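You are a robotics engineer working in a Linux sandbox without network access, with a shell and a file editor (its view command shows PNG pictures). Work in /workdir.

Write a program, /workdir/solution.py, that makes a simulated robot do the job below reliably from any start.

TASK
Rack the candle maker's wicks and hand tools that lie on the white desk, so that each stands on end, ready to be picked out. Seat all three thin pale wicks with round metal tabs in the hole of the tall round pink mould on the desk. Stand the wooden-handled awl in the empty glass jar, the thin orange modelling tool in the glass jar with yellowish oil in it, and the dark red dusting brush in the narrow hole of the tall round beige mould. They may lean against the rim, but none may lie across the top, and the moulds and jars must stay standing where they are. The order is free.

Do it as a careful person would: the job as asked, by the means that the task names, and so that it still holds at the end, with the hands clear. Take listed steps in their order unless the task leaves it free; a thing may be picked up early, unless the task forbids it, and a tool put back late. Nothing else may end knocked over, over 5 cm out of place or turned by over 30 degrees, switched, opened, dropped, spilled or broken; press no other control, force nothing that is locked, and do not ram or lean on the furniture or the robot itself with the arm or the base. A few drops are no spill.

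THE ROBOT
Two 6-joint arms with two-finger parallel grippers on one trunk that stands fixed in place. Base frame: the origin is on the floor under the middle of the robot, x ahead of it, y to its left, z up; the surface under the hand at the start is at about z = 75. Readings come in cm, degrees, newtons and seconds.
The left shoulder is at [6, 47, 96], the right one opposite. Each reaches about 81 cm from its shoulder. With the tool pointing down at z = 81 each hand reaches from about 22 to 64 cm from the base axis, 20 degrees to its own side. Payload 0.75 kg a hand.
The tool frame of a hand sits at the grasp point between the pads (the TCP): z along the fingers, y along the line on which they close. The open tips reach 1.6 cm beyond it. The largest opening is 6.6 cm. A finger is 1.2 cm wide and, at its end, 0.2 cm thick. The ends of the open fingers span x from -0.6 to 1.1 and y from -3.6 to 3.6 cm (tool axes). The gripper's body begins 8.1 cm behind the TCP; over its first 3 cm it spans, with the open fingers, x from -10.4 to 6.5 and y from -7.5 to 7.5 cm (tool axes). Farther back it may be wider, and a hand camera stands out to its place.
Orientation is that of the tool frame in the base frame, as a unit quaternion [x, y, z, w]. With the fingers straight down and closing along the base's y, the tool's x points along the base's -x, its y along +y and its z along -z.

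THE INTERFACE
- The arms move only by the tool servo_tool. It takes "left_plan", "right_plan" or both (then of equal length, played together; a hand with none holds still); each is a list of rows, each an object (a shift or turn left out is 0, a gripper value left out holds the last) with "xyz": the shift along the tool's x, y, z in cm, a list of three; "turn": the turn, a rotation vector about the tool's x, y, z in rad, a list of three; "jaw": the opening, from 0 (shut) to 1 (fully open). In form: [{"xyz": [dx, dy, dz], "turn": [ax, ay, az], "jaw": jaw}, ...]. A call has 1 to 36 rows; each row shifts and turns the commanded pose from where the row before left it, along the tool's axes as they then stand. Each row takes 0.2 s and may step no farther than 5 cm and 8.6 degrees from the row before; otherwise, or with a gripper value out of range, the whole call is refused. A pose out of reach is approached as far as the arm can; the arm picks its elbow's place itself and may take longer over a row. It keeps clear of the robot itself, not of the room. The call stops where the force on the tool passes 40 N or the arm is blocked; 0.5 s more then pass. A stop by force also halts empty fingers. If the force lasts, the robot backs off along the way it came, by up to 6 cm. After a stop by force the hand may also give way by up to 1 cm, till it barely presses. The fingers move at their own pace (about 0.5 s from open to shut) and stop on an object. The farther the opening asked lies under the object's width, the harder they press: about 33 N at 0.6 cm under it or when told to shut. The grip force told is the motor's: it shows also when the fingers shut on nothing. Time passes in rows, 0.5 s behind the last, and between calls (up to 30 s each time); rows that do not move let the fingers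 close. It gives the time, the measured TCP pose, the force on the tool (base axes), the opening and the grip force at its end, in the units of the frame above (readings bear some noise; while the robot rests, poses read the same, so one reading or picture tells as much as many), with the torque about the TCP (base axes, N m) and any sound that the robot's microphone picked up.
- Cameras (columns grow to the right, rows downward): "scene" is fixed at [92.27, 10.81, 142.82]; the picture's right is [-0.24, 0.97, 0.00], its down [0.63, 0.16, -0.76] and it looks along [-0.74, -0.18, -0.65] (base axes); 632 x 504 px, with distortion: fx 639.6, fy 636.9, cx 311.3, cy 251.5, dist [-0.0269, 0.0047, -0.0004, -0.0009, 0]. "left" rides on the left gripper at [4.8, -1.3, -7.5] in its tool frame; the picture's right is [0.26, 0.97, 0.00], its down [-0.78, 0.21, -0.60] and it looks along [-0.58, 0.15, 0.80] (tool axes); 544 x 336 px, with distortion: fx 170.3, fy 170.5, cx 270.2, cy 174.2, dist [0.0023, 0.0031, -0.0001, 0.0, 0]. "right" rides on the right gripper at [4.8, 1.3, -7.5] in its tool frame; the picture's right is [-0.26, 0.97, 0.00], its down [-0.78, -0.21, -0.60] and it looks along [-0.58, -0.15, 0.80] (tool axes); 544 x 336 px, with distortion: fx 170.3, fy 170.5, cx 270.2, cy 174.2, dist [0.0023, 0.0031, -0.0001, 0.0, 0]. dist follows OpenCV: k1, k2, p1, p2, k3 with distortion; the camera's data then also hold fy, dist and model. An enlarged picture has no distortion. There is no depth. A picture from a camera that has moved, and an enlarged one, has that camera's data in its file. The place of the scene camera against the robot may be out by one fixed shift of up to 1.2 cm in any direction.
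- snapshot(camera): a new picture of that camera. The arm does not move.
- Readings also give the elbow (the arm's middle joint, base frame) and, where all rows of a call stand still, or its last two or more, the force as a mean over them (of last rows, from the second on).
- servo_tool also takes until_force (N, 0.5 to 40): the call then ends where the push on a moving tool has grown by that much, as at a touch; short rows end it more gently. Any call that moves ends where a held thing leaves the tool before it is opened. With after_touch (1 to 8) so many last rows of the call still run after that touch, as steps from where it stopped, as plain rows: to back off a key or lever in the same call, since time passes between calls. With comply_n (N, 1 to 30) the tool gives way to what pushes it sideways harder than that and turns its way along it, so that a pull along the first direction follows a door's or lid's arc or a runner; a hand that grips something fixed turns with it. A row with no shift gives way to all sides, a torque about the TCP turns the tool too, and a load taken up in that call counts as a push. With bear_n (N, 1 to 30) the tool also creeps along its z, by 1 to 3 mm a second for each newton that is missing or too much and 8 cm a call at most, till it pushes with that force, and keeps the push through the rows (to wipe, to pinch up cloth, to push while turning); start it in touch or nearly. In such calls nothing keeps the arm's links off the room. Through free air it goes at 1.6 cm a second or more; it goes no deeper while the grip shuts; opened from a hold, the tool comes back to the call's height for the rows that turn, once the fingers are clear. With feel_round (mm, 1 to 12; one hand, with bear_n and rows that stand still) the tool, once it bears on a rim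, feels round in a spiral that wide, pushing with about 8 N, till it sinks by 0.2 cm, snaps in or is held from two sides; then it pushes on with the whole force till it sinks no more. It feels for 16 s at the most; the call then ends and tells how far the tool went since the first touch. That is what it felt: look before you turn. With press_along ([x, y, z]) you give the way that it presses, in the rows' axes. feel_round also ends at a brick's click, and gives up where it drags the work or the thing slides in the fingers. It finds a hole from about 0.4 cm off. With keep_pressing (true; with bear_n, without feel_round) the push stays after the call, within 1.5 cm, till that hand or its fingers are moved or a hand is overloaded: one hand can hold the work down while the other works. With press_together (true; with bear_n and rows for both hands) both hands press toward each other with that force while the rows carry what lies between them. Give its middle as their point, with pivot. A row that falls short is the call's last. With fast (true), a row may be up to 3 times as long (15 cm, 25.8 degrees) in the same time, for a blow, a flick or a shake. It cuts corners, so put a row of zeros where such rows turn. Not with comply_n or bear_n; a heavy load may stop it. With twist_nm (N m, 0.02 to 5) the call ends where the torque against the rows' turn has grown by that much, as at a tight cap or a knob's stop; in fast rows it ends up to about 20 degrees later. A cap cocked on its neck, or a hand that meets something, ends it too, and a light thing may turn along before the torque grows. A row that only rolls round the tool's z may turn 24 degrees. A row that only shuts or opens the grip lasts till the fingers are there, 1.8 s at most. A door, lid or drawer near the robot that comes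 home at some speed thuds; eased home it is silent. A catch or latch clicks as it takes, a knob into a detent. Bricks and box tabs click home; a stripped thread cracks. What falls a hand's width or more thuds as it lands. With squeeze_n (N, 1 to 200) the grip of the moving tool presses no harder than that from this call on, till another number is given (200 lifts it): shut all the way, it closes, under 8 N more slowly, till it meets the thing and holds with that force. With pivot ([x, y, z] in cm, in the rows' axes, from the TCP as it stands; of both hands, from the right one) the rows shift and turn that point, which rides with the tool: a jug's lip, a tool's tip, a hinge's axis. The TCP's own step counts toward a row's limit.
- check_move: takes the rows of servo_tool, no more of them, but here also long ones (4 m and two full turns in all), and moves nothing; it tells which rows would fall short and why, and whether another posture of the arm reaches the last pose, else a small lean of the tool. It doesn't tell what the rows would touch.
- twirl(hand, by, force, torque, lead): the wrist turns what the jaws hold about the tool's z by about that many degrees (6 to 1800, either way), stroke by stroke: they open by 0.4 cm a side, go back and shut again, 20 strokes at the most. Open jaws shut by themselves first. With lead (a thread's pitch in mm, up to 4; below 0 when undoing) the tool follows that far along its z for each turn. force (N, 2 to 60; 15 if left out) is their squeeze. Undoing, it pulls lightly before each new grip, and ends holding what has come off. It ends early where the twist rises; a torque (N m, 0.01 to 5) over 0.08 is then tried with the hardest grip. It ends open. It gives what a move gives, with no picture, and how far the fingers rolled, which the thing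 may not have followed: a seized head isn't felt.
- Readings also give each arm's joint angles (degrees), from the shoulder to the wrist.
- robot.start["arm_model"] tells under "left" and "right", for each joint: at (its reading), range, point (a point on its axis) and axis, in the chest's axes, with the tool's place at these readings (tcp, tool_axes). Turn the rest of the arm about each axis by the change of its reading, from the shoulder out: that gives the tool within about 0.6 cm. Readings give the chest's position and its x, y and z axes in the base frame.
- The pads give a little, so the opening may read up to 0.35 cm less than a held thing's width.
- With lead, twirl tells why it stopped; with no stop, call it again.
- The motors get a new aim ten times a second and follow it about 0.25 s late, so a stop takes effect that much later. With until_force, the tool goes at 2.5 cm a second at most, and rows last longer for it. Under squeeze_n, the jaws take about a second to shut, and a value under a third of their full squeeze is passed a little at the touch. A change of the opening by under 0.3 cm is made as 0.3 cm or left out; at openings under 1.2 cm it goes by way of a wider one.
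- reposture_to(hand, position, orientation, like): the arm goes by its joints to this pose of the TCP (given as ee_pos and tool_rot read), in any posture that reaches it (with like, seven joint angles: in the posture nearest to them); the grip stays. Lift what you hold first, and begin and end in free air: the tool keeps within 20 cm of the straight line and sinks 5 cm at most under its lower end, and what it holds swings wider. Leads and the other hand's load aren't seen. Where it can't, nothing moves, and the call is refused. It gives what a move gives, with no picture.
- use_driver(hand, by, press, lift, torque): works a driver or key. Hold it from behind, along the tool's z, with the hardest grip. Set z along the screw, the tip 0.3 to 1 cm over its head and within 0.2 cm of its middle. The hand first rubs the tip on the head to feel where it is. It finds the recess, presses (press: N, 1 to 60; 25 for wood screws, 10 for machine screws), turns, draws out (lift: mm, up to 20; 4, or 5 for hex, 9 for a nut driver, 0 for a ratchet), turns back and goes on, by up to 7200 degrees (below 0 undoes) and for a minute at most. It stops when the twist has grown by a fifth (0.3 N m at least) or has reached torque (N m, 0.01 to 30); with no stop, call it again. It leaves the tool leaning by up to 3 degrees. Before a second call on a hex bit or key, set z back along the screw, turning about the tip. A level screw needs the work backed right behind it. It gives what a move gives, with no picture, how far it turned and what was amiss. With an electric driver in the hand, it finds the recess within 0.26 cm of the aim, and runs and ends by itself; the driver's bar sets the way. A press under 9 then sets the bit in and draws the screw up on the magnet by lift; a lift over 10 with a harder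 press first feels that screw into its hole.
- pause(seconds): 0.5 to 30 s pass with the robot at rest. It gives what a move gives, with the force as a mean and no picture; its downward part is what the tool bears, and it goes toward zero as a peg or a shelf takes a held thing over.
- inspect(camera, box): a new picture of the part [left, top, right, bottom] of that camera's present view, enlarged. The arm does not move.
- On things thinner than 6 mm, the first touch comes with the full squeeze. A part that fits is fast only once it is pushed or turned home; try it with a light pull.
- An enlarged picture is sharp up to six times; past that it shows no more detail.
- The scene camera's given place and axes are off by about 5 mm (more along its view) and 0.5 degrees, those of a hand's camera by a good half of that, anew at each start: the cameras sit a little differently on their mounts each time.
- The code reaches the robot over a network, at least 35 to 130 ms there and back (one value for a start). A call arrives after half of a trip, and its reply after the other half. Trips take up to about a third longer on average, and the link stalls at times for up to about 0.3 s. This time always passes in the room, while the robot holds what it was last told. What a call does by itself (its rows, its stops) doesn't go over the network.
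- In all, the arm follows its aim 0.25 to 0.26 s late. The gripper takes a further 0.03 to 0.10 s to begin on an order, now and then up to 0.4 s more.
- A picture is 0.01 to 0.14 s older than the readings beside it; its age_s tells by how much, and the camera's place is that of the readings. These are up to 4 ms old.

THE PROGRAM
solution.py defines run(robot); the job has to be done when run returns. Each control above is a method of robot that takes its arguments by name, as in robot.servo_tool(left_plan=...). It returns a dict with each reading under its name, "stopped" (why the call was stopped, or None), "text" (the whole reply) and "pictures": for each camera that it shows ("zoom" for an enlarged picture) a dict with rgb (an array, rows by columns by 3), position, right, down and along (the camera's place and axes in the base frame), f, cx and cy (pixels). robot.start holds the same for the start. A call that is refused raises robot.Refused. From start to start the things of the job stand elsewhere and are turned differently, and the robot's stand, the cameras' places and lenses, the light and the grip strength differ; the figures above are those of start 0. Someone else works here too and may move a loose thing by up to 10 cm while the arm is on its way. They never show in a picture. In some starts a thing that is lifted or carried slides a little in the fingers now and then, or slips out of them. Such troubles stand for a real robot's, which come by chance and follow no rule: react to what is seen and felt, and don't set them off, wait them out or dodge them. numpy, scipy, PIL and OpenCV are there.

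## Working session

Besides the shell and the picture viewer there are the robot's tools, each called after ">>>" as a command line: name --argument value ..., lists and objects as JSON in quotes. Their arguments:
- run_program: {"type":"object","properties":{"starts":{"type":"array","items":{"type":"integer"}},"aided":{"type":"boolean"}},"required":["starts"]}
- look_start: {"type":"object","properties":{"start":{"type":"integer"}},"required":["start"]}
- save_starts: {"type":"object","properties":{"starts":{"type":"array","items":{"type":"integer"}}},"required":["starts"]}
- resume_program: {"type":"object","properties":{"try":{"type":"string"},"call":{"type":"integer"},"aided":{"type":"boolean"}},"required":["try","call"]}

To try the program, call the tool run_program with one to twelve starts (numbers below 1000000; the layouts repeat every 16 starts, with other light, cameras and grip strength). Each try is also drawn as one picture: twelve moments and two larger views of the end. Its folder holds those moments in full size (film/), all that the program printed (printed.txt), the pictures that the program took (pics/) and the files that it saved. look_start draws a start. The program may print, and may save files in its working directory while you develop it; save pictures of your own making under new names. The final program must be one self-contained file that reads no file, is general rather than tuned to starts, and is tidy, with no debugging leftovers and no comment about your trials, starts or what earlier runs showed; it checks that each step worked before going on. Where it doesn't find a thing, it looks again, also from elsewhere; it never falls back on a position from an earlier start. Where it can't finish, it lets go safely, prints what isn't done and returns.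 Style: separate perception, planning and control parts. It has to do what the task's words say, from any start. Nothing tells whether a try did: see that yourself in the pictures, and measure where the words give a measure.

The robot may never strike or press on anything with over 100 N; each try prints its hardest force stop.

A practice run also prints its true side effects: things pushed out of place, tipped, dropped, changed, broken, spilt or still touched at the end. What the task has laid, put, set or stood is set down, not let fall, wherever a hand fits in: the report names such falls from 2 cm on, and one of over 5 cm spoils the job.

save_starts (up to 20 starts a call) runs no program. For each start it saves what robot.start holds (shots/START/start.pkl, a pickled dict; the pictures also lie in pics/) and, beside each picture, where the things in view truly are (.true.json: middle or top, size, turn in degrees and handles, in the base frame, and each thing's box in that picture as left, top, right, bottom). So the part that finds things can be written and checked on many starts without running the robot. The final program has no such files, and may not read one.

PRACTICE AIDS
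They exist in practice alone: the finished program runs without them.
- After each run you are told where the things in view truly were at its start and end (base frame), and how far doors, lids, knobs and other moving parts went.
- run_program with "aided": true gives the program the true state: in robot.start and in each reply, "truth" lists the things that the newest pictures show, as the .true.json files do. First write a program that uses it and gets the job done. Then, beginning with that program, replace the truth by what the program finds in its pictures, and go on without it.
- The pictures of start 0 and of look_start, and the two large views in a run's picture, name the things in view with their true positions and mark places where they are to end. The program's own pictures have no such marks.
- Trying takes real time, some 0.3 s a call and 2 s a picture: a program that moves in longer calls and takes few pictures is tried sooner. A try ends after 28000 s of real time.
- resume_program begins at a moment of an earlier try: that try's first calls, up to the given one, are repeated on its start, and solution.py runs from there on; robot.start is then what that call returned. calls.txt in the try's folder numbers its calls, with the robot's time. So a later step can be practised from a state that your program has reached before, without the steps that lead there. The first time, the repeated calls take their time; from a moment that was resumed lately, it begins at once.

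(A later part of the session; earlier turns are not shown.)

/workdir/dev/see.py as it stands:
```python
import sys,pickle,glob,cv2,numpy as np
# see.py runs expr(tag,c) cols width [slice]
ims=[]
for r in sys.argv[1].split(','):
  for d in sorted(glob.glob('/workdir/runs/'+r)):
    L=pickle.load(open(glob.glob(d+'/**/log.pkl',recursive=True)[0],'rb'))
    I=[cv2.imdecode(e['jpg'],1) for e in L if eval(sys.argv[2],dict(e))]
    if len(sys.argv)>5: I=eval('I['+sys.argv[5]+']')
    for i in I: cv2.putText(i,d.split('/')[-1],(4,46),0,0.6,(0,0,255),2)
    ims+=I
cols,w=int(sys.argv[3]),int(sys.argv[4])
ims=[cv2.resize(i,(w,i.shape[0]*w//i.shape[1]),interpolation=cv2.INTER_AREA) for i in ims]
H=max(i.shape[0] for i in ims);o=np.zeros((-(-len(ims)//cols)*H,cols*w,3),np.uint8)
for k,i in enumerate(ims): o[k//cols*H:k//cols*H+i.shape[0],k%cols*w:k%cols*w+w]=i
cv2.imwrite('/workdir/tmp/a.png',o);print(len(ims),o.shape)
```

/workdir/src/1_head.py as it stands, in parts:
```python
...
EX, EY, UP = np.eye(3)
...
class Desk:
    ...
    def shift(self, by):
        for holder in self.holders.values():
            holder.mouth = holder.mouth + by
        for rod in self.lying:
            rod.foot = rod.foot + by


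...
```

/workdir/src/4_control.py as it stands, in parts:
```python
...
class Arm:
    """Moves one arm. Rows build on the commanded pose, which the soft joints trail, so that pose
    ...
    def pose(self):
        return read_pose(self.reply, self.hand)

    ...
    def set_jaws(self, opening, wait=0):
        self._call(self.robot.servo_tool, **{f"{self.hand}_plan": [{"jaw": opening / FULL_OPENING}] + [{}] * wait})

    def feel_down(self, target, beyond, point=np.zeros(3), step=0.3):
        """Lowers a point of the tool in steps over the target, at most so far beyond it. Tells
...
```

```bash
cd /workdir && grep -n "RACK awl" -A32 runs/020_start8/out.txt | cut -c1-170; grep -h "measured fine" runs/020_*/out.txt | grep -v "true tilt [0-9]" | cut -c1-150 | awk '{print}' | head -40
```

```text
85: 304 c382 RACK awl [31.76  4.83 75.76] 1.0 left [10.6  1.  10.   0. ] [-55.  43.  67.  -6.  78. -36.]
86- 310 c387   close 1.00 [0.48 0.04] 0.0
87- 314 c393   close 0.92 [-0.15  0.19] 1.3
88- 321 c401   feel True [ 0.11  0.1  -0.09]
89- 322 c402   jaws 3.16 -> 1.36
90- 324 c403   seating 0.1 [-63.  44.  61.  60.  64. -76.] [-1.39  0.8  -6.1 ] away [-0.94 -0.1   0.33]
91- 327 c406     held 0.83 [ 1.07 -2.13 -0.47] pin s 0.81 0.1 r-0
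92- 332 c413     held 0.70 [-0.33  1.31 -0.01] pin r 0.73 0.1 r2
93- 332 c414   measured rough [ 1.03 -1.17  2.52] doubt 0.62 mis 0.3 tilt 22.7 ERR [-0.12 -1.13 -0.12] true tilt  anchor [-0.5  0.2]
94- 338 c421     held 0.87 [-0.29 -1.65 -0.05] pin s 0.78 0.1 r-0
95- 338 c425     held 0.73 [-0.    1.59  0.51] pin r 0.73 0.6 r1
96- 338 c426   measured fine [-0.06 -0.63  0.94] doubt 0.62 mis 0.2 tilt 26.4 ERR [-0.08 -1.65 -0.09] true tilt  anchor [-0.6  0.5]
97- 357 c448   feel False [-0.01  0.07  0.12]
98- 359 c449   jaws 1.36 -> 3.16
99- 363 c457   standing 0/1 views 2
100- 363 c458       true
101- 371 c465   standing 1/1 views 3 0.22 [-1.1  0.4  0.5] t18
102- 371 c466       true
103- 375 c479 survey scene p 0.98 [46.7 28.3] b 0.95 [ 48.  -11.4] j 0.72 [51.5 17.8] e 0.98 [43.1  4.5] | b 1.10 [ 26. -11.]
104- 375 c479 RACK brush [ 26.38 -11.09  75.53] 1.5 right [ 8.6  1.  10.   5. ] [ 64.  33.  85.  -2.  73. -35.]
105- 382 c484   close 1.02 [ 0.37 -0.09] -2.3
106- 386 c490   close 0.91 [-0.15  0.13] 0.3
107- 392 c497   feel True [-0.13 -0.2   0.03]
108- 393 c498   jaws 2.6 -> 0.87
109- 395 c499   seating 0.0 [  19.   35.  103.  111.   64. -127.] [-0.17  0.1  -2.6 ] away [-0.21 -0.92  0.33]
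110- 399 c502     held 0.99 [ 0.45  0.58 -0.46] pin s 0.86 0.0 r-0
111- 404 c509     held 0.90 [ 0.48 -0.52 -0.88] pin l 1.01 1.7 r-1
112- 404 c510   measured rough [0.4  1.06 3.35] doubt 0.16 mis 0.1 tilt 14.6 ERR [-0.16  0.04 -0.21] true tilt  anchor [-0.1 -0.1]
113- 410 c517     held 0.99 [-0.02  0.01  0.  ] pin s 0.82 0.0 r0
114- 410 c521     held 0.88 [ 0.66 -0.33 -0.15] pin l 1.00 1.2 r0
115- 410 c522   measured fine [0.15 0.12 1.11] doubt 0.17 mis 0.1 tilt 13.0 ERR [ 0.02  0.15 -0.19] true tilt  anchor [-0.2 -0.3]
116- 418 c531   feel False [-0.03 -0.02  0.14]
117- 421 c532   jaws 0.87 -> 2.57
 338 c405   measured fine [0.14 0.06 0.57] doubt 0.42 mis 0.0 tilt 25.5 ERR [ 0.14 -0.39  0.34] true tilt  anchor [0.2 0.8]
 414 c503   measured fine [0.13 0.09 0.93] doubt 0.79 mis 0.0 tilt 27.2 ERR [-0.02 -0.04 -0.13] true tilt  anchor [0.2 0.5]
 476 c589   measured fine [ 0.01 -0.14  0.69] doubt 0.26 mis 0.0 tilt 13.3 ERR [-0.04 -0.22 -0.22] true tilt  anchor [-0.1 -0.1]
 268 c313   measured fine [-0.29  0.28  0.57] doubt 0.35 mis 0.0 tilt 26.6 ERR [ 0.04 -0.04 -0.04] true tilt  anchor [-0.1  0.5]
 335 c398   measured fine [-0.17  0.23  0.57] doubt 0.54 mis 0.1 tilt 28.7 ERR [ 0.09 -0.06  0.22] true tilt  anchor [0.6 1. ]
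 400 c488   measured fine [0.04 0.3  1.24] doubt 0.16 mis 0.1 tilt 15.4 ERR [0.05 0.45 0.05] true tilt  anchor [-0.4 -0.5]
 290 c366   measured fine [-0.    0.2   0.82] doubt 0.40 mis 0.3 tilt 27.0 ERR [ 0.1  -0.33 -0.12] true tilt  anchor [-0.8 -0. ]
 369 c468   measured fine [-0.2   0.06  0.69] doubt 0.59 mis 0.0 tilt 27.1 ERR [0.04 0.05 0.03] true tilt  anchor [-0.2  0.6]
 426 c549   measured fine [ 0.05 -0.08  0.74] doubt 0.21 mis 0.1 tilt 15.3 ERR [-0.08 -0.06 -0.15] true tilt  anchor [0.3 1. ]
 192 c234   measured fine [-0.21 -0.28  0.9 ] doubt 0.46 mis 0.0 tilt 27.3 ERR [ 0.06 -0.06  0.14] true tilt  anchor [-0.2  0.3]
 259 c319   measured fine [0.07 0.14 0.91] doubt 0.62 mis 0.0 tilt 26.4 ERR [ 0.04 -0.19 -0.01] true tilt  anchor [-0.1  0.2]
 326 c406   measured fine [-0.07 -0.09  0.39] doubt 0.22 mis 0.2 tilt 14.5 ERR [-0.25  0.08 -0.06] true tilt  anchor [0.4 0. ]
 184 c214   measured fine [-0.11 -0.17  0.52] doubt 0.37 mis 0.0 tilt 27.2 ERR [0.17 0.33 0.27] true tilt  anchor [ 0.3 -1.2]
 296 c410   measured fine [-0.23 -0.22  0.47] doubt 0.75 mis 0.1 tilt 27.2 ERR [ 0.02 -0.07  0.01] true tilt  anchor [ 0.7 -0.6]
 414 c616   measured fine [ 0.11 -0.38  0.72] doubt 0.19 mis 0.1 tilt 12.3 ERR [ 0.02 -0.36 -0.27] true tilt  anchor [0.1 0.5]
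 418 c624   measured fine [-0.03  0.24  0.84] doubt 0.19 mis 0.1 tilt 15.8 ERR [-0.03 -0.01 -0.17] true tilt  anchor [0.1 0.1]
 225 c286   measured fine [-0.32 -0.17  0.43] doubt 0.36 mis 0.6 tilt 27.3 ERR [-0.    0.35 -0.14] true tilt  anchor [ 0.6 -1. ]
 288 c374   measured fine [-0.06  0.05  0.54] doubt 0.61 mis 0.3 tilt 28.0 ERR [-0.06  0.01 -0.57] true tilt  anchor [0.5 0.7]
 360 c464   measured fine [-0.21 -0.26  0.65] doubt 0.17 mis 0.2 tilt 15.2 ERR [-0.29 -0.26 -0.23] true tilt  anchor [0.4 0.2]
 176 c237   measured fine [ 0.06 -0.1   0.81] doubt 0.36 mis 0.0 tilt 26.1 ERR [-0.26  0.18  0.03] true tilt  anchor [-0.6  0.4]
 240 c322   measured fine [-0.05  0.22  1.45] doubt 0.60 mis 0.0 tilt 27.4 ERR [ 0.02 -0.04 -0.02] true tilt  anchor [-0.5  0.4]
 306 c407   measured fine [ 0.11 -0.62  0.3 ] doubt 0.28 mis 0.0 tilt 13.6 ERR [-0.09  0.26  0.07] true tilt  anchor [ 0.7 -0.6]
 308 c415   measured fine [-0.12  0.3   1.06] doubt 0.29 mis 0.0 tilt 15.3 ERR [-0.29  0.61  0.17] true tilt  anchor [ 0.8 -0.9]
 202 c252   measured fine [0.09 0.11 0.75] doubt 0.41 mis 0.0 tilt 26.5 ERR [0.07 0.39 0.05] true tilt  anchor [ 0.1 -0.1]
 271 c337   measured fine [0.01 0.11 0.62] doubt 0.63 mis 0.0 tilt 26.5 ERR [-0.01  0.09 -0.1 ] true tilt  anchor [0.6 0.3]
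 332 c420   measured fine [-0.06 -0.55  0.51] doubt 0.21 mis 0.0 tilt 14.0 ERR [-0.09 -0.17 -0.03] true tilt  anchor [-0.5  2.3]
 335 c428   measured fine [0.03 0.28 0.75] doubt 0.21 mis 0.0 tilt 15.1 ERR [-0.06  0.01 -0.13] true tilt  anchor [-0.5  2.1]
 279 c343   measured fine [ 0.12 -0.1   1.16] doubt 0.42 mis 0.0 tilt 25.4 ERR [ 0.01  0.07 -0.07] true tilt  anchor [-0.8 -0.7]
 338 c426   measured fine [-0.06 -0.63  0.94] doubt 0.62 mis 0.2 tilt 26.4 ERR [-0.08 -1.65 -0.09] true tilt  anchor [-0.6  0.5]
 410 c522   measured fine [0.15 0.12 1.11] doubt 0.17 mis 0.1 tilt 13.0 ERR [ 0.02  0.15 -0.19] true tilt  anchor [-0.2 -0.3]
 229 c281   measured fine [-0.29  0.15  0.47] doubt 0.39 mis 0.1 tilt 26.4 ERR [0.04 0.19 0.08] true tilt  anchor [0. 0.]
 292 c364   measured fine [-0.24  0.28  0.44] doubt 0.55 mis 0.0 tilt 26.1 ERR [-0.1   0.09 -0.06] true tilt  anchor [-0.  -0.1]
 354 c449   measured fine [-0.14 -0.08  0.51] doubt 0.19 mis 0.1 tilt 14.2 ERR [ 0.09 -0.11 -0.24] true tilt  anchor [0.6 1.8]
```

```bash
cd /workdir && python dev/see.py 020_start8 "tag in ('held','stand') and 400<c<470" 3 560
```

```text
9 (1338, 1680, 3)
```

View /workdir/tmp/a.png

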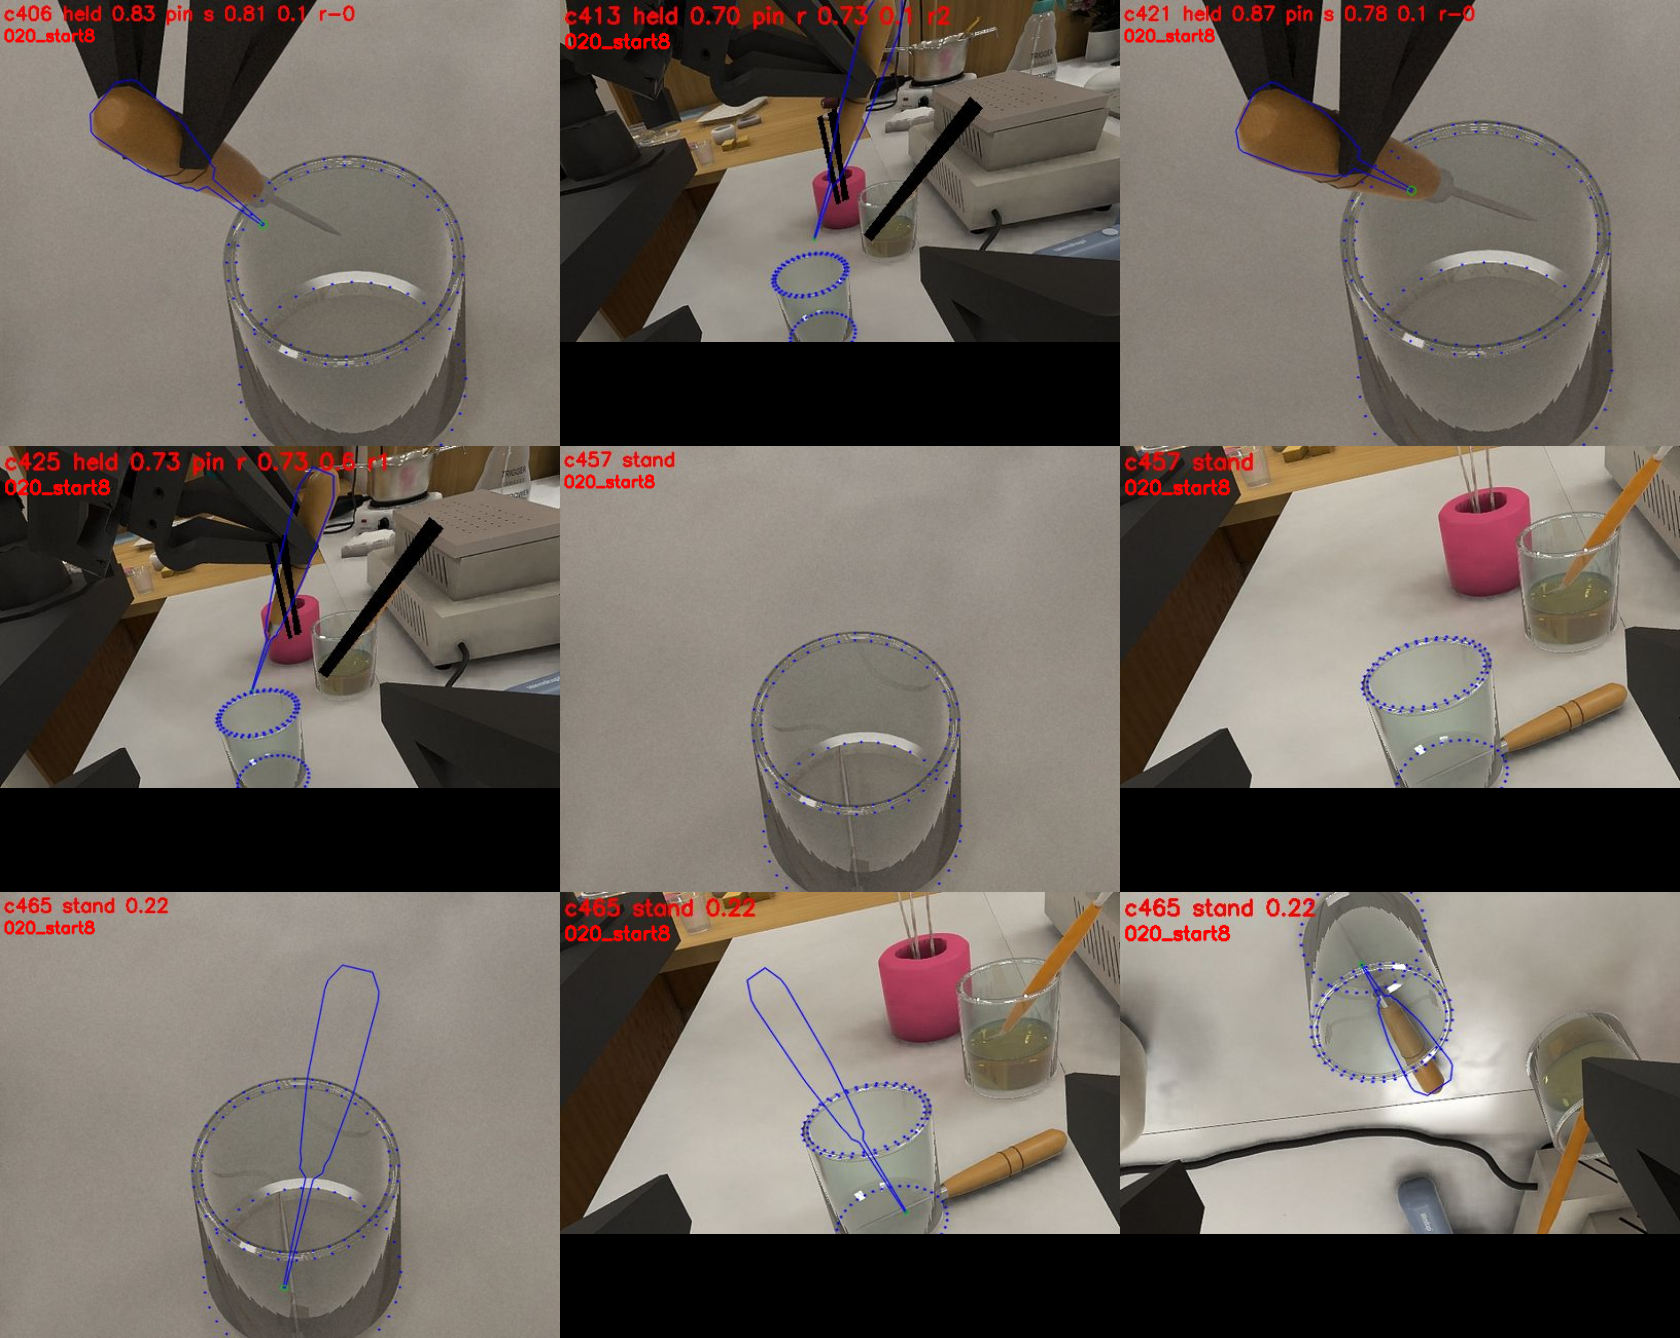

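```bash
cd /workdir && grep -E "RACK|feel T|jaws|Trying|close" runs/020_start5/out.txt | cut -c1-140 | head -60; echo; grep -h "RACK wick" runs/0{14,15,20}*/out.txt | sed 's/.*\(left\|right\) //' | cut -d']' -f1 | sort | uniq -c | sort -rn
```

```text
   4 c15 RACK wick [27.44 30.26 75.32] 2.4 left [7.8 1.  0.  0. ] [-42.  -2. 140.   0.  42. 138.]
  14 c20   close 0.73 [-0.84 -0.69] 2.2
  15 c23   close 0.66 [-0.1   0.06] -0.2
  19 c29   close 0.60 [1.3  0.31] 0.5
  24 c35   feel True [-0.14 -0.02  0.13]
  25 c36   jaws 1.5 -> 0.06
  56 c73   jaws 0.06 -> 0.72
  70 c95 RACK wick [37.76 23.63 75.32] 4.9 left [ 7.8  1.  10.   0. ] [-31.  28.  94.  -6.  67. -29.]
  78 c100   close 0.66 [-0.6  -2.52] 0.7
Trying again: the wick is not where it was seen
  80 c113 RACK wick [37.17 21.1  75.32] 4.8 left [ 7.8  1.  10.   0. ] [-34.  30.  91.  -6.  68. -32.]
  87 c118   close 0.76 [-0.41  0.04] 0.5
  92 c124   close 0.74 [0.29 0.31] 0.0
  97 c131   feel True [-0.1  -0.01  0.19]
  98 c132   jaws 1.44 -> 0.09
 126 c171   jaws 0.09 -> 0.78
 140 c193 RACK modelling tool [30.85  4.73 75.45] 0.3 left [10.2 -1.  18.   0. ] [-51.  40.  74. -17.  74. 117.]
 150 c198   close 0.98 [-0.69 -1.91] 0.3
 151 c201   close 0.92 [-0.03  0.08] 0.0
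 155 c207   close 0.92 [-0.49 -0.11] 0.7
 160 c213   feel True [ 0.04 -0.16  0.55]
 161 c214   jaws 2.37 -> 0.81
 190 c253   jaws 0.81 -> 2.4
 201 c275 RACK awl [33.67 14.07 75.76] 0.3 left [10.6 -1.  25.   0. ] [-43.  39.  78. -14.  85. 149.]
 212 c280   close 0.99 [ 0.14 -1.12] 0.7
 212 c283   close 1.00 [0.01 0.11] 0.3
 216 c289   close 1.03 [-1.03  0.23] 0.7
 221 c295   feel True [-0.25  0.03  0.41]
 223 c296   jaws 3.18 -> 1.35
 258 c342   jaws 1.35 -> 3.15
 271 c364 RACK brush [ 31.79 -26.07  75.53] 0.5 right [ 8.6 -1.  18.   0. ] [ 25.   4. 134.  27.  37. -86.]
 278 c369   close 0.86 [-0.16  0.05] 0.0
 282 c375   close 0.90 [0.11 0.35] -0.3
 287 c380   feel True [-0.33 -0.17  0.14]
 288 c381   jaws 2.55 -> 0.87
 319 c426   jaws 0.87 -> 2.58
 330 c448 RACK wick [27.66 36.99 75.32] 9.3 left [  7.   1.   0. -10.] [-35.  -4. 142.  11.  48. 137.]
 340 c453   close 0.61 [-0.84  0.54] 1.8
 344 c459   close 0.67 [-0.    0.36] 1.0
 349 c465   feel True [ 0.02 -0.12  0.04]
 350 c466   jaws 1.53 -> 0.0
Trying again: the jaws missed the wick
 358 c481 RACK wick [26.83 37.33 75.32] 14.0 left [  7.   1.   0. -16.] [-40.  -3. 142.  16.  52. 131.]
 368 c486   close 0.73 [-0.49  0.03] 2.0
 372 c492   close 0.63 [0.26 0.28] 0.3
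 378 c498   feel True [ 0.09 -0.29 -0.02]
 379 c499   jaws 1.5 -> 0.0
Trying again: the jaws missed the wick
 388 c514 RACK wick [26.35 37.36 75.32] 17.6 left [  7.   1.   0. -16.] [-41.  -3. 143.  16.  52. 130.]
 397 c519   close 0.76 [-0.04  0.02] 2.0
 401 c525   close 0.64 [0.31 0.25] 0.8
 406 c531   feel True [ 0.23 -0.08  0.  ]
 408 c532   jaws 1.5 -> 0.0
Trying again: the jaws missed the wick
 466 c665 RACK wick [26.35 37.38 75.32] 20.5 left [  7.   1.   0. -16.] [-41.  -3. 143.  16.  52. 130.]
 472 c670   close 0.75 [-0.04  0.  ] 2.0
 476 c676   close 0.64 [1.16 0.29] 0.5
 482 c682   feel True [ 0.11 -0.07  0.02]
 483 c683   jaws 1.5 -> 0.0
Trying again: the jaws missed the wick

     34 [7.8 1.  0.  0. 
     21 [7.8 1.  5.  0. 
      3 [ 7.8  1.  10.   0. 
      3 [  7.   1.   0. -16.
      2 [ 7.8 -1.  20.   0. 
      2 [ 7.8  1.   0.  -5. 
      2 [  7.   1.   0. -10.
      1 [ 7.8 -1.  20.  10. 
      1 [ 7.8 -1.  20.  -5. 
      1 [  7.8   1.    0.  -10. 
      1 [  7.   1. -10.  -5.
      1 [  7.   1. -10.   0.
```

```bash
cd /workdir && grep -h "RACK mod" -A5 runs/0{13,14,15,16,17,18,19,20}*/out.txt | grep -E "RACK mod|jaws" | sed 's/.*\(left\|right\) //' | cut -d']' -f1 | paste - - | cut -c1-100; grep -n "RACK mod" -A22 runs/020_start2/out.txt | cut -c1-150 | head -30
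```

```text
[10.2  1.  25.   0. 	 281 c299   jaws 2.41 -> 0.75
[10.2 -1.  32.   0. 	 142 c183   jaws 2.47 -> 0.8
[ 9.4 -1.  18.   5. 	 206 c253   jaws 2.37 -> 0.77
[10.2  1.  32.   0. 	 457 c480   jaws 2.44 -> 0.78
[10.2  1.  25.  -5. 	 201 c233   jaws 2.42 -> 0.8
[ 10.2   1.   25.  -10. 	 269 c309   jaws 2.38 -> 0.78
[10.2 -1.  18.   0. 	 180 c223   jaws 2.37 -> 0.75
[10.2  1.  32.   0. 	 207 c259   jaws 2.43 -> 0.79
[10.2 -1.  18.   5. 	 202 c244   jaws 2.38 -> 0.75
[10.2 -1.  25.   0. 	 321 c381   jaws 2.52 -> 0.78
[10.2  1.  18.   5. 	 245 c288   jaws 2.41 -> 0.75
[10.2 -1.  25.   0. 	 274 c343   jaws 2.4 -> 0.8
[ 10.2  -1.   18.  -10. 	 158 c194   jaws 2.38 -> 0.74
[12.2 -1.  25.  -5. 	 163 c188   jaws 2.44 -> 0.72
[10.2  1.  18.  10. 	 207 c260   jaws 2.39 -> 0.81
[10.2 -1.  18.   0. 	 161 c214   jaws 2.37 -> 0.81
[10.2  1.  25.   0. 	 185 c228   jaws 2.41 -> 0.81
[10.2  1.  25.   0. 	 262 c319   jaws 2.41 -> 0.75
[10.2 -1.  18.   5. 	 209 c255   jaws 2.37 -> 0.74
37: 145 c170 RACK modelling tool [44.04 -8.64 75.45] 2.0 right [12.2 -1.  25.  -5. ] [ 56.  31.  92. -29.  44.  81.]
38- 152 c175   close 1.04 [ 0.65 -0.54] 0.3
39- 156 c181   close 0.96 [0.28 0.32] -0.3
40- 162 c187   feel True [ 0.   -0.02 -0.  ]
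41- 163 c188   jaws 2.44 -> 0.72
42- 165 c189   seating 0.5 [ 52.  50.  46. -44.  45. -93.] [-0.8   1.39 -6.1 ] away [-0.91 -0.24  0.33]
43- 170 c192     held 0.78 [-0.18 -0.3   0.16] pin s 0.92 0.1 r-0
44- 175 c199     held 0.72 [0.15 0.39 0.58] pin l 0.75 0.9 r1
45- 175 c200   measured rough [-0.3   0.21  3.67] doubt 0.37 mis 0.1 tilt 29.0 ERR [0.03 0.46 0.09] true tilt  anchor [ 0.3 -1.3]
46- 184 c209     held 0.78 [-0.07 -0.12 -0.01] pin s 0.89 0.1 r-0
47- 184 c213     held 0.71 [-0.2  -0.18 -0.14] pin l 0.74 0.9 r1
48- 184 c214   measured fine [-0.11 -0.17  0.52] doubt 0.37 mis 0.0 tilt 27.2 ERR [0.17 0.33 0.27] true tilt  anchor [ 0.3 -1.2]
49-Trying again: stopped in row 1 (right hand): the held thing left the tool; the commanded pose is now the measured one
50- 200 c230   standing 0/0 views 2
51- 200 c231       true
52- 205 c244 survey scene p 1.01 [52.7 20.2] b 0.92 [ 45.  -21.6] j 0.99 [54.5  6.9] e 0.86 [44.  -2.3] | a 1.06 [34.  0.] m 1.04 [63. -5.] b 0.96 [ 3
53- 211 c256 survey left p 1.01 [52.7 20.2] b 0.92 [ 45.  -21.6] j 0.99 [54.5  6.9] e 0.86 [44.  -2.3] | a 1.06 [34.  0.] m 1.04 [63. -5.] b 0.96 [ 36
54- 216 c271 survey left p 1.01 [52.7 20.2] b 0.92 [ 45.  -21.6] j 0.99 [54.5  6.9] e 0.86 [44.  -2.3] | a 1.06 [34.  0.] m 1.04 [63. -5.] b 0.96 [ 36
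55- 222 c286 survey left p 1.01 [52.7 20.2] b 0.92 [ 45.  -21.6] j 0.99 [54.5  6.9] e 0.86 [44.  -2.3] | a 1.06 [34.  0.] m 1.04 [63. -5.] b 0.96 [ 36
56- 227 c300 survey left p 1.01 [52.7 20.2] b 0.92 [ 45.  -21.6] j 0.99 [54.5  6.9] e 0.86 [44.  -2.3] | a 1.06 [34.  0.] m 1.04 [63. -5.] b 0.96 [ 36
57- 236 c316 survey right p 1.01 [52.7 20.2] b 0.92 [ 45.  -21.6] j 0.99 [54.5  6.9] e 0.86 [44.  -2.3] | b 1.06 [ 36. -33.] a 1.06 [34.  0.] m 1.04 [
58- 241 c330 survey right p 1.01 [52.7 20.2] b 0.92 [ 45.  -21.6] j 0.99 [54.5  6.9] e 0.86 [44.  -2.3] | b 1.06 [ 36. -33.] a 1.06 [34.  0.] m 1.04 [
59- 247 c345 survey right p 1.01 [52.7 20.2] b 0.92 [ 45.  -21.6] j 0.99 [54.5  6.9] e 0.86 [44.  -2.3] | b 1.06 [ 36. -33.] a 1.06 [34.  0.] m 1.04 [grep: runs/013*/out.txt: No such file or directory
grep: runs/016*/out.txt: No such file or directory
grep: runs/017*/out.txt: No such file or directory
grep: runs/018*/out.txt: No such file or directory
grep: runs/019*/out.txt: No such file or directory
```

```bash
cd /workdir && ls runs/020_start2; sed -n 186,222p runs/020_start2/calls.txt | cut -c1-200; cat runs/020_start2/printed.txt | tail -20 | cut -c1-300
```

```text
calls.txt
film
film.png
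log.pkl
out.txt
pics
printed.txt
solution.py
186 160.9 s servo_tool
187 161.7 s servo_tool
188 162.9 s servo_tool
189 164.7 s servo_tool
190 164.9 s check_move
191 170.3 s servo_tool
192 170.4 s inspect
193 172.8 s servo_tool
194 172.9 s check_move
195 174.9 s servo_tool
196 175.0 s snapshot
197 175.1 s inspect
198 175.4 s snapshot
199 175.5 s inspect
200 175.9 s snapshot
201 176.9 s servo_tool
202 177.7 s servo_tool
203 178.8 s servo_tool
204 179.6 s servo_tool
205 181.0 s servo_tool
206 182.0 s servo_tool
207 182.9 s servo_tool
208 183.7 s servo_tool
209 183.8 s inspect
210 184.0 s snapshot
211 184.1 s inspect
212 184.5 s snapshot
213 184.6 s inspect
214 184.8 s snapshot
215 185.6 s servo_tool
216 186.4 s servo_tool
217 187.2 s servo_tool
218 188.1 s servo_tool
219 189.6 s servo_tool
220 191.1 s servo_tool
221 191.2 s check_move
222 196.5 s servo_tool
Trying again: stopped in row 1 (right hand): the held thing left the tool; the commanded pose is now the measuNot done: 1 modelling tool not seen standing in the jar with oil.
```

```bash
cd /workdir && cat > solution.py <<'EOF'
import numpy as np
from scipy.spatial.transform import Rotation
def run(robot):
    r=robot.start
    def show(r):
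        s=robot.snapshot(camera='scene')
        t=[(o['centre'],o.get('tilt')) for o in s.get('truth',[]) if 'orange' in o['name']]
        print(r['time_s'],r['right_ee_pos'],r['right_ft_force'],r['right_finger_gap'],r['right_grip_force'],r['stopped'],t)
    r=robot.pause(seconds=0.5);show(r)
    for i in range(6):
        R=Rotation.from_quat(r['right_tool_rot']).as_matrix()
        r=robot.servo_tool(right_plan=[{'xyz':(np.array([0,0,-0.5])@R).tolist()}]);show(r)
EOF
```

```text
(no output)
```

>>> resume_program --try "020_start2" --call 217 --aided true

```text
start 2: the program ran to its end; ended at 195 s after 14 calls; force stops 0; side effects: none; picture: runs/021_start2/film.png
truly, at the start (base frame, cm): tabbed wick middle [27.0, 20.0, 75.3], turned -90.0 degrees; tall pink tulip mould middle [52.3, 21.1, 78.0], turned 78.0 degrees; tabbed wick middle [37.0, 12.0, 75.4], turned -90.0 degrees; tabbed wick middle [27.0, 28.0, 75.3], turned -90.0 degrees; wooden awl middle [32.2, 3.8, 75.7], turned 133.0 degrees; empty candle jar middle [44.0, -1.0, 78.4], turned -90.0 degrees; orange modelling tool middle [44.2, -7.6, 75.5], turned -6.0 degrees; empty candle jar middle [54.2, 8.1, 78.4], turned -179.0 degrees; dusting brush middle [36.0, -34.2, 75.6], turned -111.0 degrees; tall rosebud mould middle [44.9, -20.0, 78.0], turned 107.0 degrees; warming plate cord middle [59.9, -24.0, 75.7]; warming plate middle [68.8, 26.3, 80.4], turned -88.0 degrees
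truly, at the end (base frame, cm): tabbed wick middle [52.8, 20.3, 82.0], turned 174.0 degrees; tall pink tulip mould middle [52.3, 21.1, 78.0], turned 78.0 degrees; tabbed wick middle [37.0, 12.0, 75.4], turned -90.0 degrees; tabbed wick middle [52.6, 21.8, 82.0], turned -152.0 degrees; wooden awl middle [32.2, 3.8, 75.7], turned 133.0 degrees; empty candle jar middle [44.0, -1.0, 78.4], turned -90.0 degrees; orange modelling tool middle [64.9, 6.2, 79.9], turned 172.0 degrees; empty candle jar middle [54.2, 8.1, 78.4], turned -179.0 degrees; dusting brush middle [36.0, -34.2, 75.6], turned -111.0 degrees; tall rosebud mould middle [44.9, -20.0, 78.0], turned 107.0 degrees; fan button middle [70.4, 4.1, 77.9], slid to -0.0 (shut 0.0, open 0.2); blue hand fan middle [72.5, 4.7, 76.8], turned -74.0 degrees; fan rotor middle [77.3, 6.1, 76.8], turned to -0.0 degrees (shut 0.0, open 360.0); warming plate middle [68.8, 26.3, 80.4], turned -88.0 degrees; warming plate cord middle [59.9, -24.0, 75.7]; wax chunk middle [93.3, -2.7, 79.7], turned -27.0 degrees
truly, parts that move: fan button slides from 0 (shut) to 2 (open) mm: -0 at the start, -0 to -0 on the way, -0 at the end; fan rotor turns from 0 (shut) to 360 (open) degrees: 0 at the start, 0 to 0 on the way, -0 at the end; dial turns from 0 (shut) to 355 (open) degrees: 0 at the start, 0 to 0 on the way, 0 at the end
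188.4 [55.54, 2.61, 93.3] [-14.9, -22.1, 0.8] 0.68 30.9 None [([55.7, 5.1, 89.7], 95)]
189.3 [55.6, 2.62, 93.01] [-10.1, -15.6, 1.8] 0.68 31.0 None [([55.7, 5.1, 89.4], 95)]
190.3 [55.66, 2.73, 92.7] [-2.9, -2.5, 4.8] 0.68 31.4 None [([55.8, 5.2, 89.1], 95)]
191.9 [55.7, 2.73, 92.09] [8.0, 11.6, 1.3] 0.0 20.8 stopped in row 1 (right hand): the held thing left the tool; the commanded pose is now the measured one [([64.9, 6.2, 79.9], 15)]
192.9 [55.73, 2.72, 92.06] [7.7, 11.4, 3.0] 0.0 20.8 None [([64.9, 6.2, 79.9], 15)]
193.8 [55.73, 2.77, 92.02] [6.0, 8.4, 4.3] 0.0 21.2 None [([64.9, 6.2, 79.9], 15)]
194.8 [55.77, 2.82, 92.02] [2.5, 2.5, 4.6] 0.0 21.4 None [([64.9, 6.2, 79.9], 15)]
```

```bash
cd /workdir && cat src/1_head.py src/2_perception.py src/3_planning.py src/4_control.py > solution.py && cat >> solution.py <<'EOF'
def run(robot):
    def show(t):
        print(t,arm.pose.pos,arm.reply['left_ft_force'],arm.gap)
    import pickle
    class S: pass
    arm=Arm.__new__(Arm);arm.robot=robot;arm.hand='left';arm.reply=robot.start;arm.command=arm.pose
    show('start');robot.inspect(camera='left',box=[200,120,380,260])
    arm.set_jaws(0.5);show('half');robot.inspect(camera='left',box=[200,120,380,260])
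    print(arm.feel_down(arm.pose.pos,1.0));show('felt');robot.inspect(camera='left',box=[200,120,380,260])
    arm.set_jaws(0.0,wait=1);show('shut');robot.inspect(camera='left',box=[200,120,380,260])
    arm.shift(4*UP);show('up');robot.inspect(camera='left',box=[200,120,380,260])
EOF
```

```text
(no output)
```

>>> resume_program --try "020_start5" --call 498

```text
start 5: the program ran to its end; ended at 384 s after 12 calls; force stops 0; side effects: none; picture: runs/022_start5/film.png
truly, at the start (base frame, cm): tabbed wick middle [27.0, 30.0, 75.3], turned -90.0 degrees; tall pink tulip mould middle [53.3, 32.2, 78.0], turned 34.0 degrees; tabbed wick middle [37.0, 22.0, 75.4], turned -90.0 degrees; tabbed wick middle [27.0, 38.0, 75.3], turned -90.0 degrees; wooden awl middle [31.3, 14.0, 75.7], turned 172.0 degrees; empty candle jar middle [48.2, 6.4, 78.4], turned 43.0 degrees; orange modelling tool middle [31.2, 3.7, 75.5], turned -162.0 degrees; empty candle jar middle [49.4, 20.5, 78.4], turned 178.0 degrees; dusting brush middle [32.3, -28.5, 75.6], turned -91.0 degrees; tall rosebud mould middle [51.0, -5.7, 78.0], turned 12.0 degrees
truly, at the end (base frame, cm): tabbed wick middle [53.7, 31.7, 82.0], turned 72.0 degrees; tall pink tulip mould middle [53.3, 32.2, 78.0], turned 34.0 degrees; tabbed wick middle [53.1, 32.7, 82.0], turned -39.0 degrees; tabbed wick middle [27.0, 37.5, 75.3], turned -87.0 degrees; wooden awl middle [49.7, 6.4, 81.2], turned -179.0 degrees; empty candle jar middle [48.2, 6.4, 78.4], turned 43.0 degrees; orange modelling tool middle [52.1, 20.4, 82.4], turned 178.0 degrees; empty candle jar middle [49.4, 20.5, 78.4], turned 178.0 degrees; dusting brush middle [55.0, -6.3, 84.8], turned -5.0 degrees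; tall rosebud mould middle [51.0, -5.7, 78.0], turned 12.0 degrees; small weighing cup middle [16.5, 77.5, 77.3], turned -90.0 degrees; warming plate middle [68.8, 36.3, 80.4], turned -88.0 degrees
truly, parts that move: fan button slides from 0 (shut) to 2 (open) mm: -0 at the start, -0 to -0 on the way, -0 at the end; fan rotor turns from 0 (shut) to 360 (open) degrees: 0 at the start, 0 to 0 on the way, 0 at the end; dial turns from 0 (shut) to 355 (open) degrees: 0 at the start, 0 to 0 on the way, 0 at the end; top drawer unit drawer slides from 0 (shut) to 535 (open) mm: 0 at the start, 0 to 0 on the way, 0 at the end; wick case lid turns from 0 (shut) to 125 (open) degrees: -0 at the start, -0 to -0 on the way, -0 at the end
start [24.4  36.91 76.79] [-6.1, 7.6, 5.2] 1.5
half [24.37 36.88 76.82] [-6.5, 7.2, 3.5] 0.57
True
felt [24.35 36.89 76.52] [-3.3, 0.8, 11.6] 0.54
shut [24.37 36.91 76.58] [0.5, 0.4, 8.3] 0.0
up [23.96 37.23 79.87] [-0.3, 1.6, -11.7] 0.0
```

```bash
cd /workdir && python -c "
import cv2,glob,numpy as np
F=sorted(glob.glob('runs/022_start5/pics/*zoom*.png'));print(F)
I=[cv2.imread(f) for f in F[-5:]];I=[np.clip(i*1.3,0,255).astype(np.uint8) for i in I];I.append(0*I[0])
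cv2.imwrite('tmp/a.png',np.vstack([np.hstack(I[:3]),np.hstack(I[3:])]))"
```

```text
['runs/022_start5/pics/539_zoom.png', 'runs/022_start5/pics/541_zoom.png', 'runs/022_start5/pics/546_zoom.png', 'runs/022_start5/pics/548_zoom.png', 'runs/022_start5/pics/550_zoom.png']
```

View /workdir/tmp/a.png

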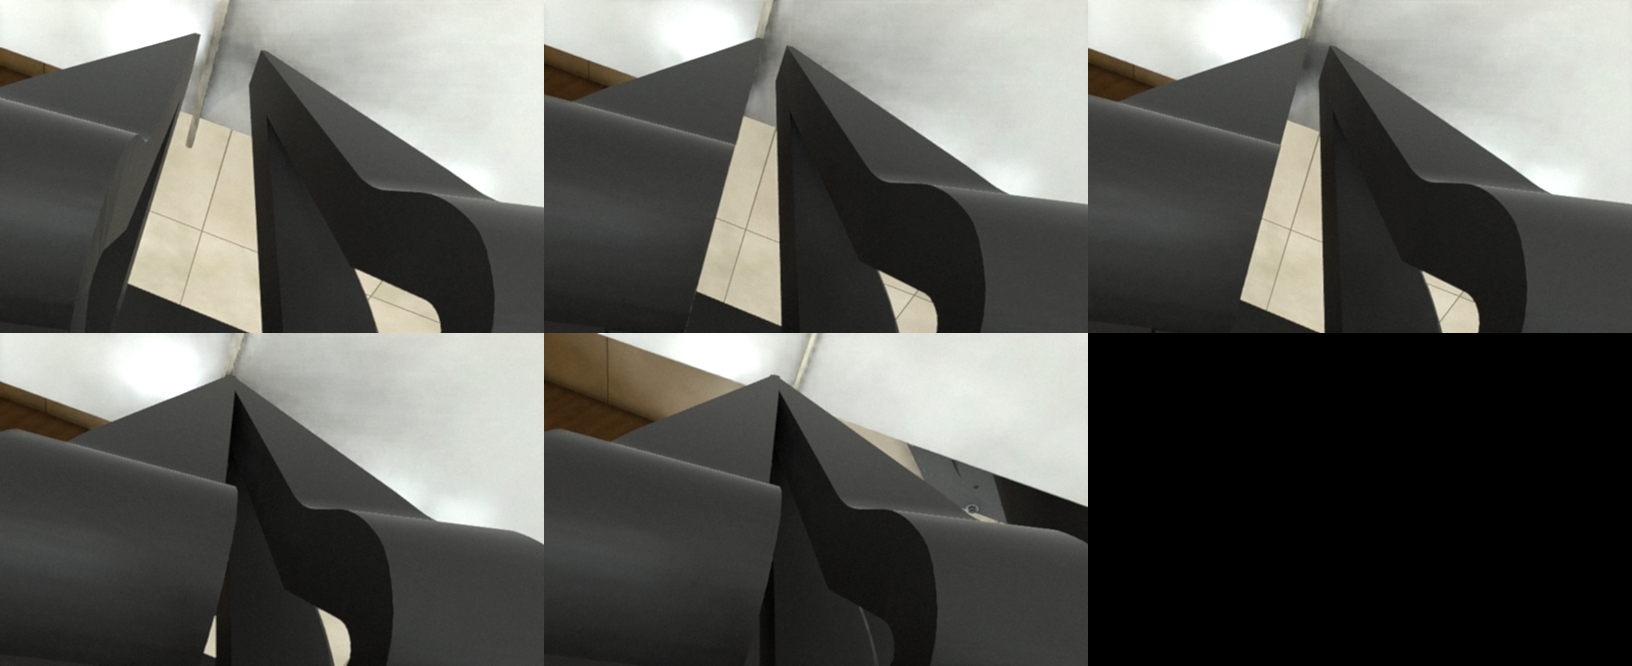

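```bash
cd /workdir && grep -E "RACK|seating|jaws|Trying|measured" runs/020_start5/out.txt | cut -c1-150 | tail -8; grep -h -A4 -E "RACK wick.*( -5\.| 10\. \]| -10\. \])" runs/0{14,15,20}*/out.txt | grep -E "RACK|jaws" | cut -c1-120; cat dev/plantest.py; cat dev/truth.py; cat dev/data.py | head -60
```

```text
 483 c683   jaws 1.5 -> 0.0
Trying again: the jaws missed the wick
 538 c816 RACK wick [26.26 37.38 75.32] 22.7 left [  7.   1. -10.  -5.] [-28.  -2. 141.   0.  53. 154.]
 557 c837   jaws 1.5 -> 0.09
 559 c838   seating 11.2 [-41.  40. 124. -55. -94.  13.] [-0.65  0.   -3.9 ] away [-0.91 -0.24  0.33]
 570 c849   measured rough [-3.08 -2.77  3.15] doubt 0.24 mis 0.2 tilt 3.1 ERR [-0.08  0.22  0.05] true tilt 3 anchor [-0.1  1.5]
 576 c860   measured fine [-0.57  0.02  0.8 ] doubt 0.15 mis 0.0 tilt 0.2 ERR [0.02 0.23 0.  ] true tilt 1 anchor [-0.2  1.5]
 585 c870   jaws 0.09 -> 0.78
 570 c623 RACK wick [54.13 40.37 75.32] 7.8 left [ 7.8 -1.  20.  10. ] [ -20.   32.   88.   26.   58. -122.]
 580 c643 RACK brush [ 37.62 -36.65  75.53] 0.5 right [ 8.6  1.  18.   0. ] [ 12.  25. 102.   6.  71.  17.]
 180 c217 RACK wick [32.55 28.09 75.32] 5.9 left [ 7.8 -1.  20.  -5. ] [-51.   2. 137.  33.  36. -76.]
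 196 c234   jaws 1.48 -> 0.08
  31 c50 RACK wick [26.45 29.38 75.32] 4.7 left [ 7.8  1.   0.  -5. ] [-48.  -0. 137.   4.  47. 128.]
  51 c68   jaws 1.53 -> 0.09
 346 c445 RACK wick [27.81 37.19 75.32] 11.8 left [  7.   1. -10.   0.] [-23.  -1. 139.  -5.  51. 161.]
   4 c16 RACK wick [27.22 32.38 75.32] 1.5 left [7.8 1.  0.  0. ] [-39.  -5. 143.   0.  42. 140.]
  22 c34   jaws 1.48 -> 0.09
 538 c816 RACK wick [26.26 37.38 75.32] 22.7 left [  7.   1. -10.  -5.] [-28.  -2. 141.   0.  53. 154.]
 136 c176 RACK wick [27.15 33.04 75.32] 5.6 left [7.8 1.  0.  0. ] [-37.  -5. 144.   0.  42. 142.]
 359 c465 RACK wick [26.24 35.48 75.32] 9.2 left [  7.8   1.    0.  -10. ] [-41.  -5. 144.  10.  48. 131.]
 374 c485 RACK wick [26.89 33.03 75.32] 8.6 left [7.8 1.  0.  0. ] [-38.  -6. 144.   0.  42. 142.]
 175 c222 RACK wick [25.95 24.83 75.32] 6.1 left [ 7.8  1.   0.  -5. ] [-55.   5. 130.   4.  49. 122.]
import sys,json,time;sys.path.insert(0,'.')
from solution import *
for i in map(int,sys.argv[1:]):
    s=pickle.load(open(f'shots/{i}/start.pkl','rb'));T=json.load(open(f'shots/{i}/pics/000_scene.true.json'))['things']
    d=true_desk(T);K={h:Kinematics(s,h) for h in HANDS};eye=s['pictures']['scene']['position']
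    t=time.time();rest={h:plan_rest(K[h],eye) for h in HANDS};print('==',i,[K[h].forward(rest[h]).pos for h in HANDS],[round(np.linalg.norm(K[h].forward(K[h].from_reading(s[h+'_joint angles'])).pos-s[h+'_ee_pos']),2) for h in HANDS],round(time.time()-t,1))
    for rod in sorted(d.lying,key=lambda r:ROD_KINDS.index(r.kind)):
        t=time.time();g=plan_grasp(K.values(),rod,d,eye)
        if not g: print(rod.kind.name,'NONE');continue
        d.lying.remove(rod);held=g.rod.in_tool(g.pose);k=K[g.hand];o=K['left' if g.hand=='right' else 'right']
        p=plan_seating(k,held,d,eye);h=d.holders[rod.kind.holder]
        v=plan_viewpoint(o,h.mouth+3*UP,d,k.body(k.forward(p.joints),p.joints,1),[eye]);vp=o.forward(v);cam=vp.pos+vp.rot@o.camera
        print(rod.kind.name[:5],g.hand,round(g.cost,1),g.style,'seat',round(p.cost,1),(p.joints/DEG).round(),'view',(v/DEG).round(),round(np.degrees(np.arccos(unit(cam-h.mouth)@unit(eye-h.mouth)))),round(time.time()-t,1))
        d.racked.append(Rod(rod.kind,p.seat,p.rot@held.axis))
import pickle
np.set_printoptions(precision=2,suppress=True,linewidth=200)
NAMES={'tabbed wick':WICK,'wooden awl':AWL,'orange modelling tool':MODELLING_TOOL,'dusting brush':BRUSH}
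W0=[]
def true_desk(T):
    d=Desk();jars=sorted([o for o in T if o['name']=='empty candle jar'],key=lambda o:o['centre'][1])
    for o in T:
        c=np.array(o['centre'])
        k={'tall pink tulip mould':PINK_MOULD,'tall rosebud mould':BEIGE_MOULD}.get(o['name'])
        if o['name']=='empty candle jar': k=OIL_JAR if EMPTY_JAR in d.holders else EMPTY_JAR
        if k: d.holders[k]=Holder(k,np.r_[c[:2],75+k.height])
        k=NAMES.get(o['name'])
        if k and 74<c[2]<77:
            u=heading(o['yaw']*DEG)
            if k is AWL: u=-u
            if k is WICK:
                u=heading((o['yaw']+90)*DEG);u=u*np.sign(u[0])*(1 if c[2]>75.35 else -1)
            if len(W0)<3: W0.append((c,u))
            else: u=u*np.sign(u@min(W0,key=lambda w:np.linalg.norm(w[0]-c))[1])
            d.lying.append(lying_rod(k,c+u*(np.mean(k.body)-k.length/2),u))
    return d
import pickle,glob,cv2,os
def load(d):
    L=pickle.load(open(glob.glob(d+'/**/log.pkl',recursive=True)[0],'rb'))
    F=sorted([f for f in glob.glob(d+'/pics/*.png') if not os.path.basename(f).startswith('000')],key=lambda f:int(os.path.basename(f).split('_')[0]))
    for e in L:
        if 'n' in e: e['file']=F[e['n']-1]
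    return L
def pic(e): return dict(e['pic'],rgb=cv2.imread(e['file'])[...,::-1].copy())
```

```bash
cd /workdir && grep -B6 -A8 "Trying again: stopped" runs/020_start6/out.txt | cut -c1-220; grep -B5 -A3 "Trying again: stopped" runs/015_start5/out.txt | cut -c1-220
```

```text
 128 c160   standing 2/2 views 2 0.81 [-0.2 -0.6  1.1] t5 0.68 [0.4 0.6 1.1] t3
 128 c161       true [0.2 0.6 1. ] t0 f77.0 [-0.2 -0.7  1. ] t0 f77.0
 136 c176 survey scene p 1.03 [52.9 28.8] b 0.94 [ 46.6 -10.4] j 0.98 [53.7 14.2] e 0.88 [52.7  2.2] | a 1.08 [26.  4.] m 1.05 [ 38. -10.] b 0.96 [ 36. -33.] w 0.77 [27. 33.]
 136 c176 RACK wick [27.15 33.04 75.32] 5.6 left [7.8 1.  0.  0. ] [-37.  -5. 144.   0.  42. 142.]
 147 c181   close 0.78 [-0.29  0.09] -2.2
 151 c187   close 0.63 [ 0.9  -0.12] 0.0
Trying again: stopped in row 1 (left hand): the force on the tool passed its limit at 40 N (the readings are from after the stop); the commanded pose is now the measured one
 164 c210 survey scene p 1.03 [52.6 28.9] b 0.94 [ 46.3 -10.3] j 0.98 [53.4 14.3] e 0.88 [52.4  2.3] | a 1.08 [25.  4.] m 1.05 [ 37. -10.] b 0.96 [ 36. -33.] w 0.76 [27. 33.]
 164 c210 RACK modelling tool [37.39 -9.72 75.45] 0.7 left [10.2  1.  25.   0. ] [ -57.   48.   60.  -13.   50. -149.]
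 174 c215   close 1.06 [0.19 0.74] -2.0
 178 c220   close 1.04 [-0.06 -0.16] 0.3
 184 c227   feel True [0.08 0.13 0.03]
 185 c228   jaws 2.41 -> 0.81
 187 c229   seating 0.1 [-40.  33.  72.  29.  44. -37.] [-1.39  0.8  -6.1 ] away [-0.93  0.14  0.33]
 192 c232     held 0.86 [ 0.08  0.04 -0.39] pin s 0.92 0.1 r-0
   4 c15 RACK wick [27.47 30.27 75.32] 1.7 left [7.8 1.  0.  0. ] [-42.  -2. 140.   0.  42. 138.]
  14 c20   close 0.72 [-0.85 -0.68] 2.3
  15 c23   close 0.65 [-0.15  0.05] -0.2
  19 c29   close 0.58 [0.8  0.28] 0.5
  24 c35   feel True [-0.09 -0.13  0.15]
Trying again: stopped in row 1 (left hand): the force on the tool passed its limit at 40 N (the readings are from after the stop); the commanded pose is now the measured one
  31 c50 survey scene p 1.03 [52.9 31.7] b 0.96 [50.6 -6.1] j 0.96 [49.  19.9] e 0.91 [47.7  6. ] | a 1.08 [34. 13.] m 1.04 [31.  3.] b 1.01 [ 32. -27.] w 0.90 [26. 29.] w 0.80 [26. 38.] w 0.76 [37. 22.]
  31 c50 RACK wick [26.45 29.38 75.32] 4.7 left [ 7.8  1.   0.  -5. ] [-48.  -0. 137.   4.  47. 128.]
  41 c55   close 0.73 [0.01 0.03] 1.3
```

```bash
cd /workdir && sed -n 186,198p runs/020_start6/calls.txt; cat src/1_head.py src/2_perception.py src/3_planning.py src/4_control.py > solution.py && cat >> solution.py <<'EOF'
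def run(robot):
    np.set_printoptions(precision=2,suppress=True)
    arm=Arm.__new__(Arm);arm.robot=robot;arm.hand='left';arm.reply=robot.pause(seconds=0.5);arm.command=arm.pose
    g=arm._call
    def c(*a,**k):
        try: g(*a,**k)
        finally: print(arm.pose.pos,'%.2f'%(arm.command.pos-arm.pose.pos)[2],arm.reply['left_ft_force'],arm.gap)
    arm._call=c
    p=arm.pose.pos-2*UP
    for step in (0.3,0.2):
      try:
        arm.shift(p+0.9*UP-arm.pose.pos,step=0.6)
        print(arm.feel_down(p,1.8,step=step))
        arm.set_jaws(0,wait=1)
      except Setback as s: print(str(s)[:80])
      arm.set_jaws(1.5,wait=1);arm.shift(4*UP);arm.shift(p+2*UP-arm.pose.pos)
EOF
```

```text
186 151.1 s snapshot
187 151.1 s inspect
188 152.2 s servo_tool
189 153.0 s servo_tool
190 153.8 s servo_tool
191 154.6 s servo_tool
192 155.3 s servo_tool
193 156.1 s servo_tool
194 156.9 s servo_tool
195 158.3 s servo_tool
196 158.5 s check_move
197 164.1 s servo_tool
198 164.1 s inspect
```

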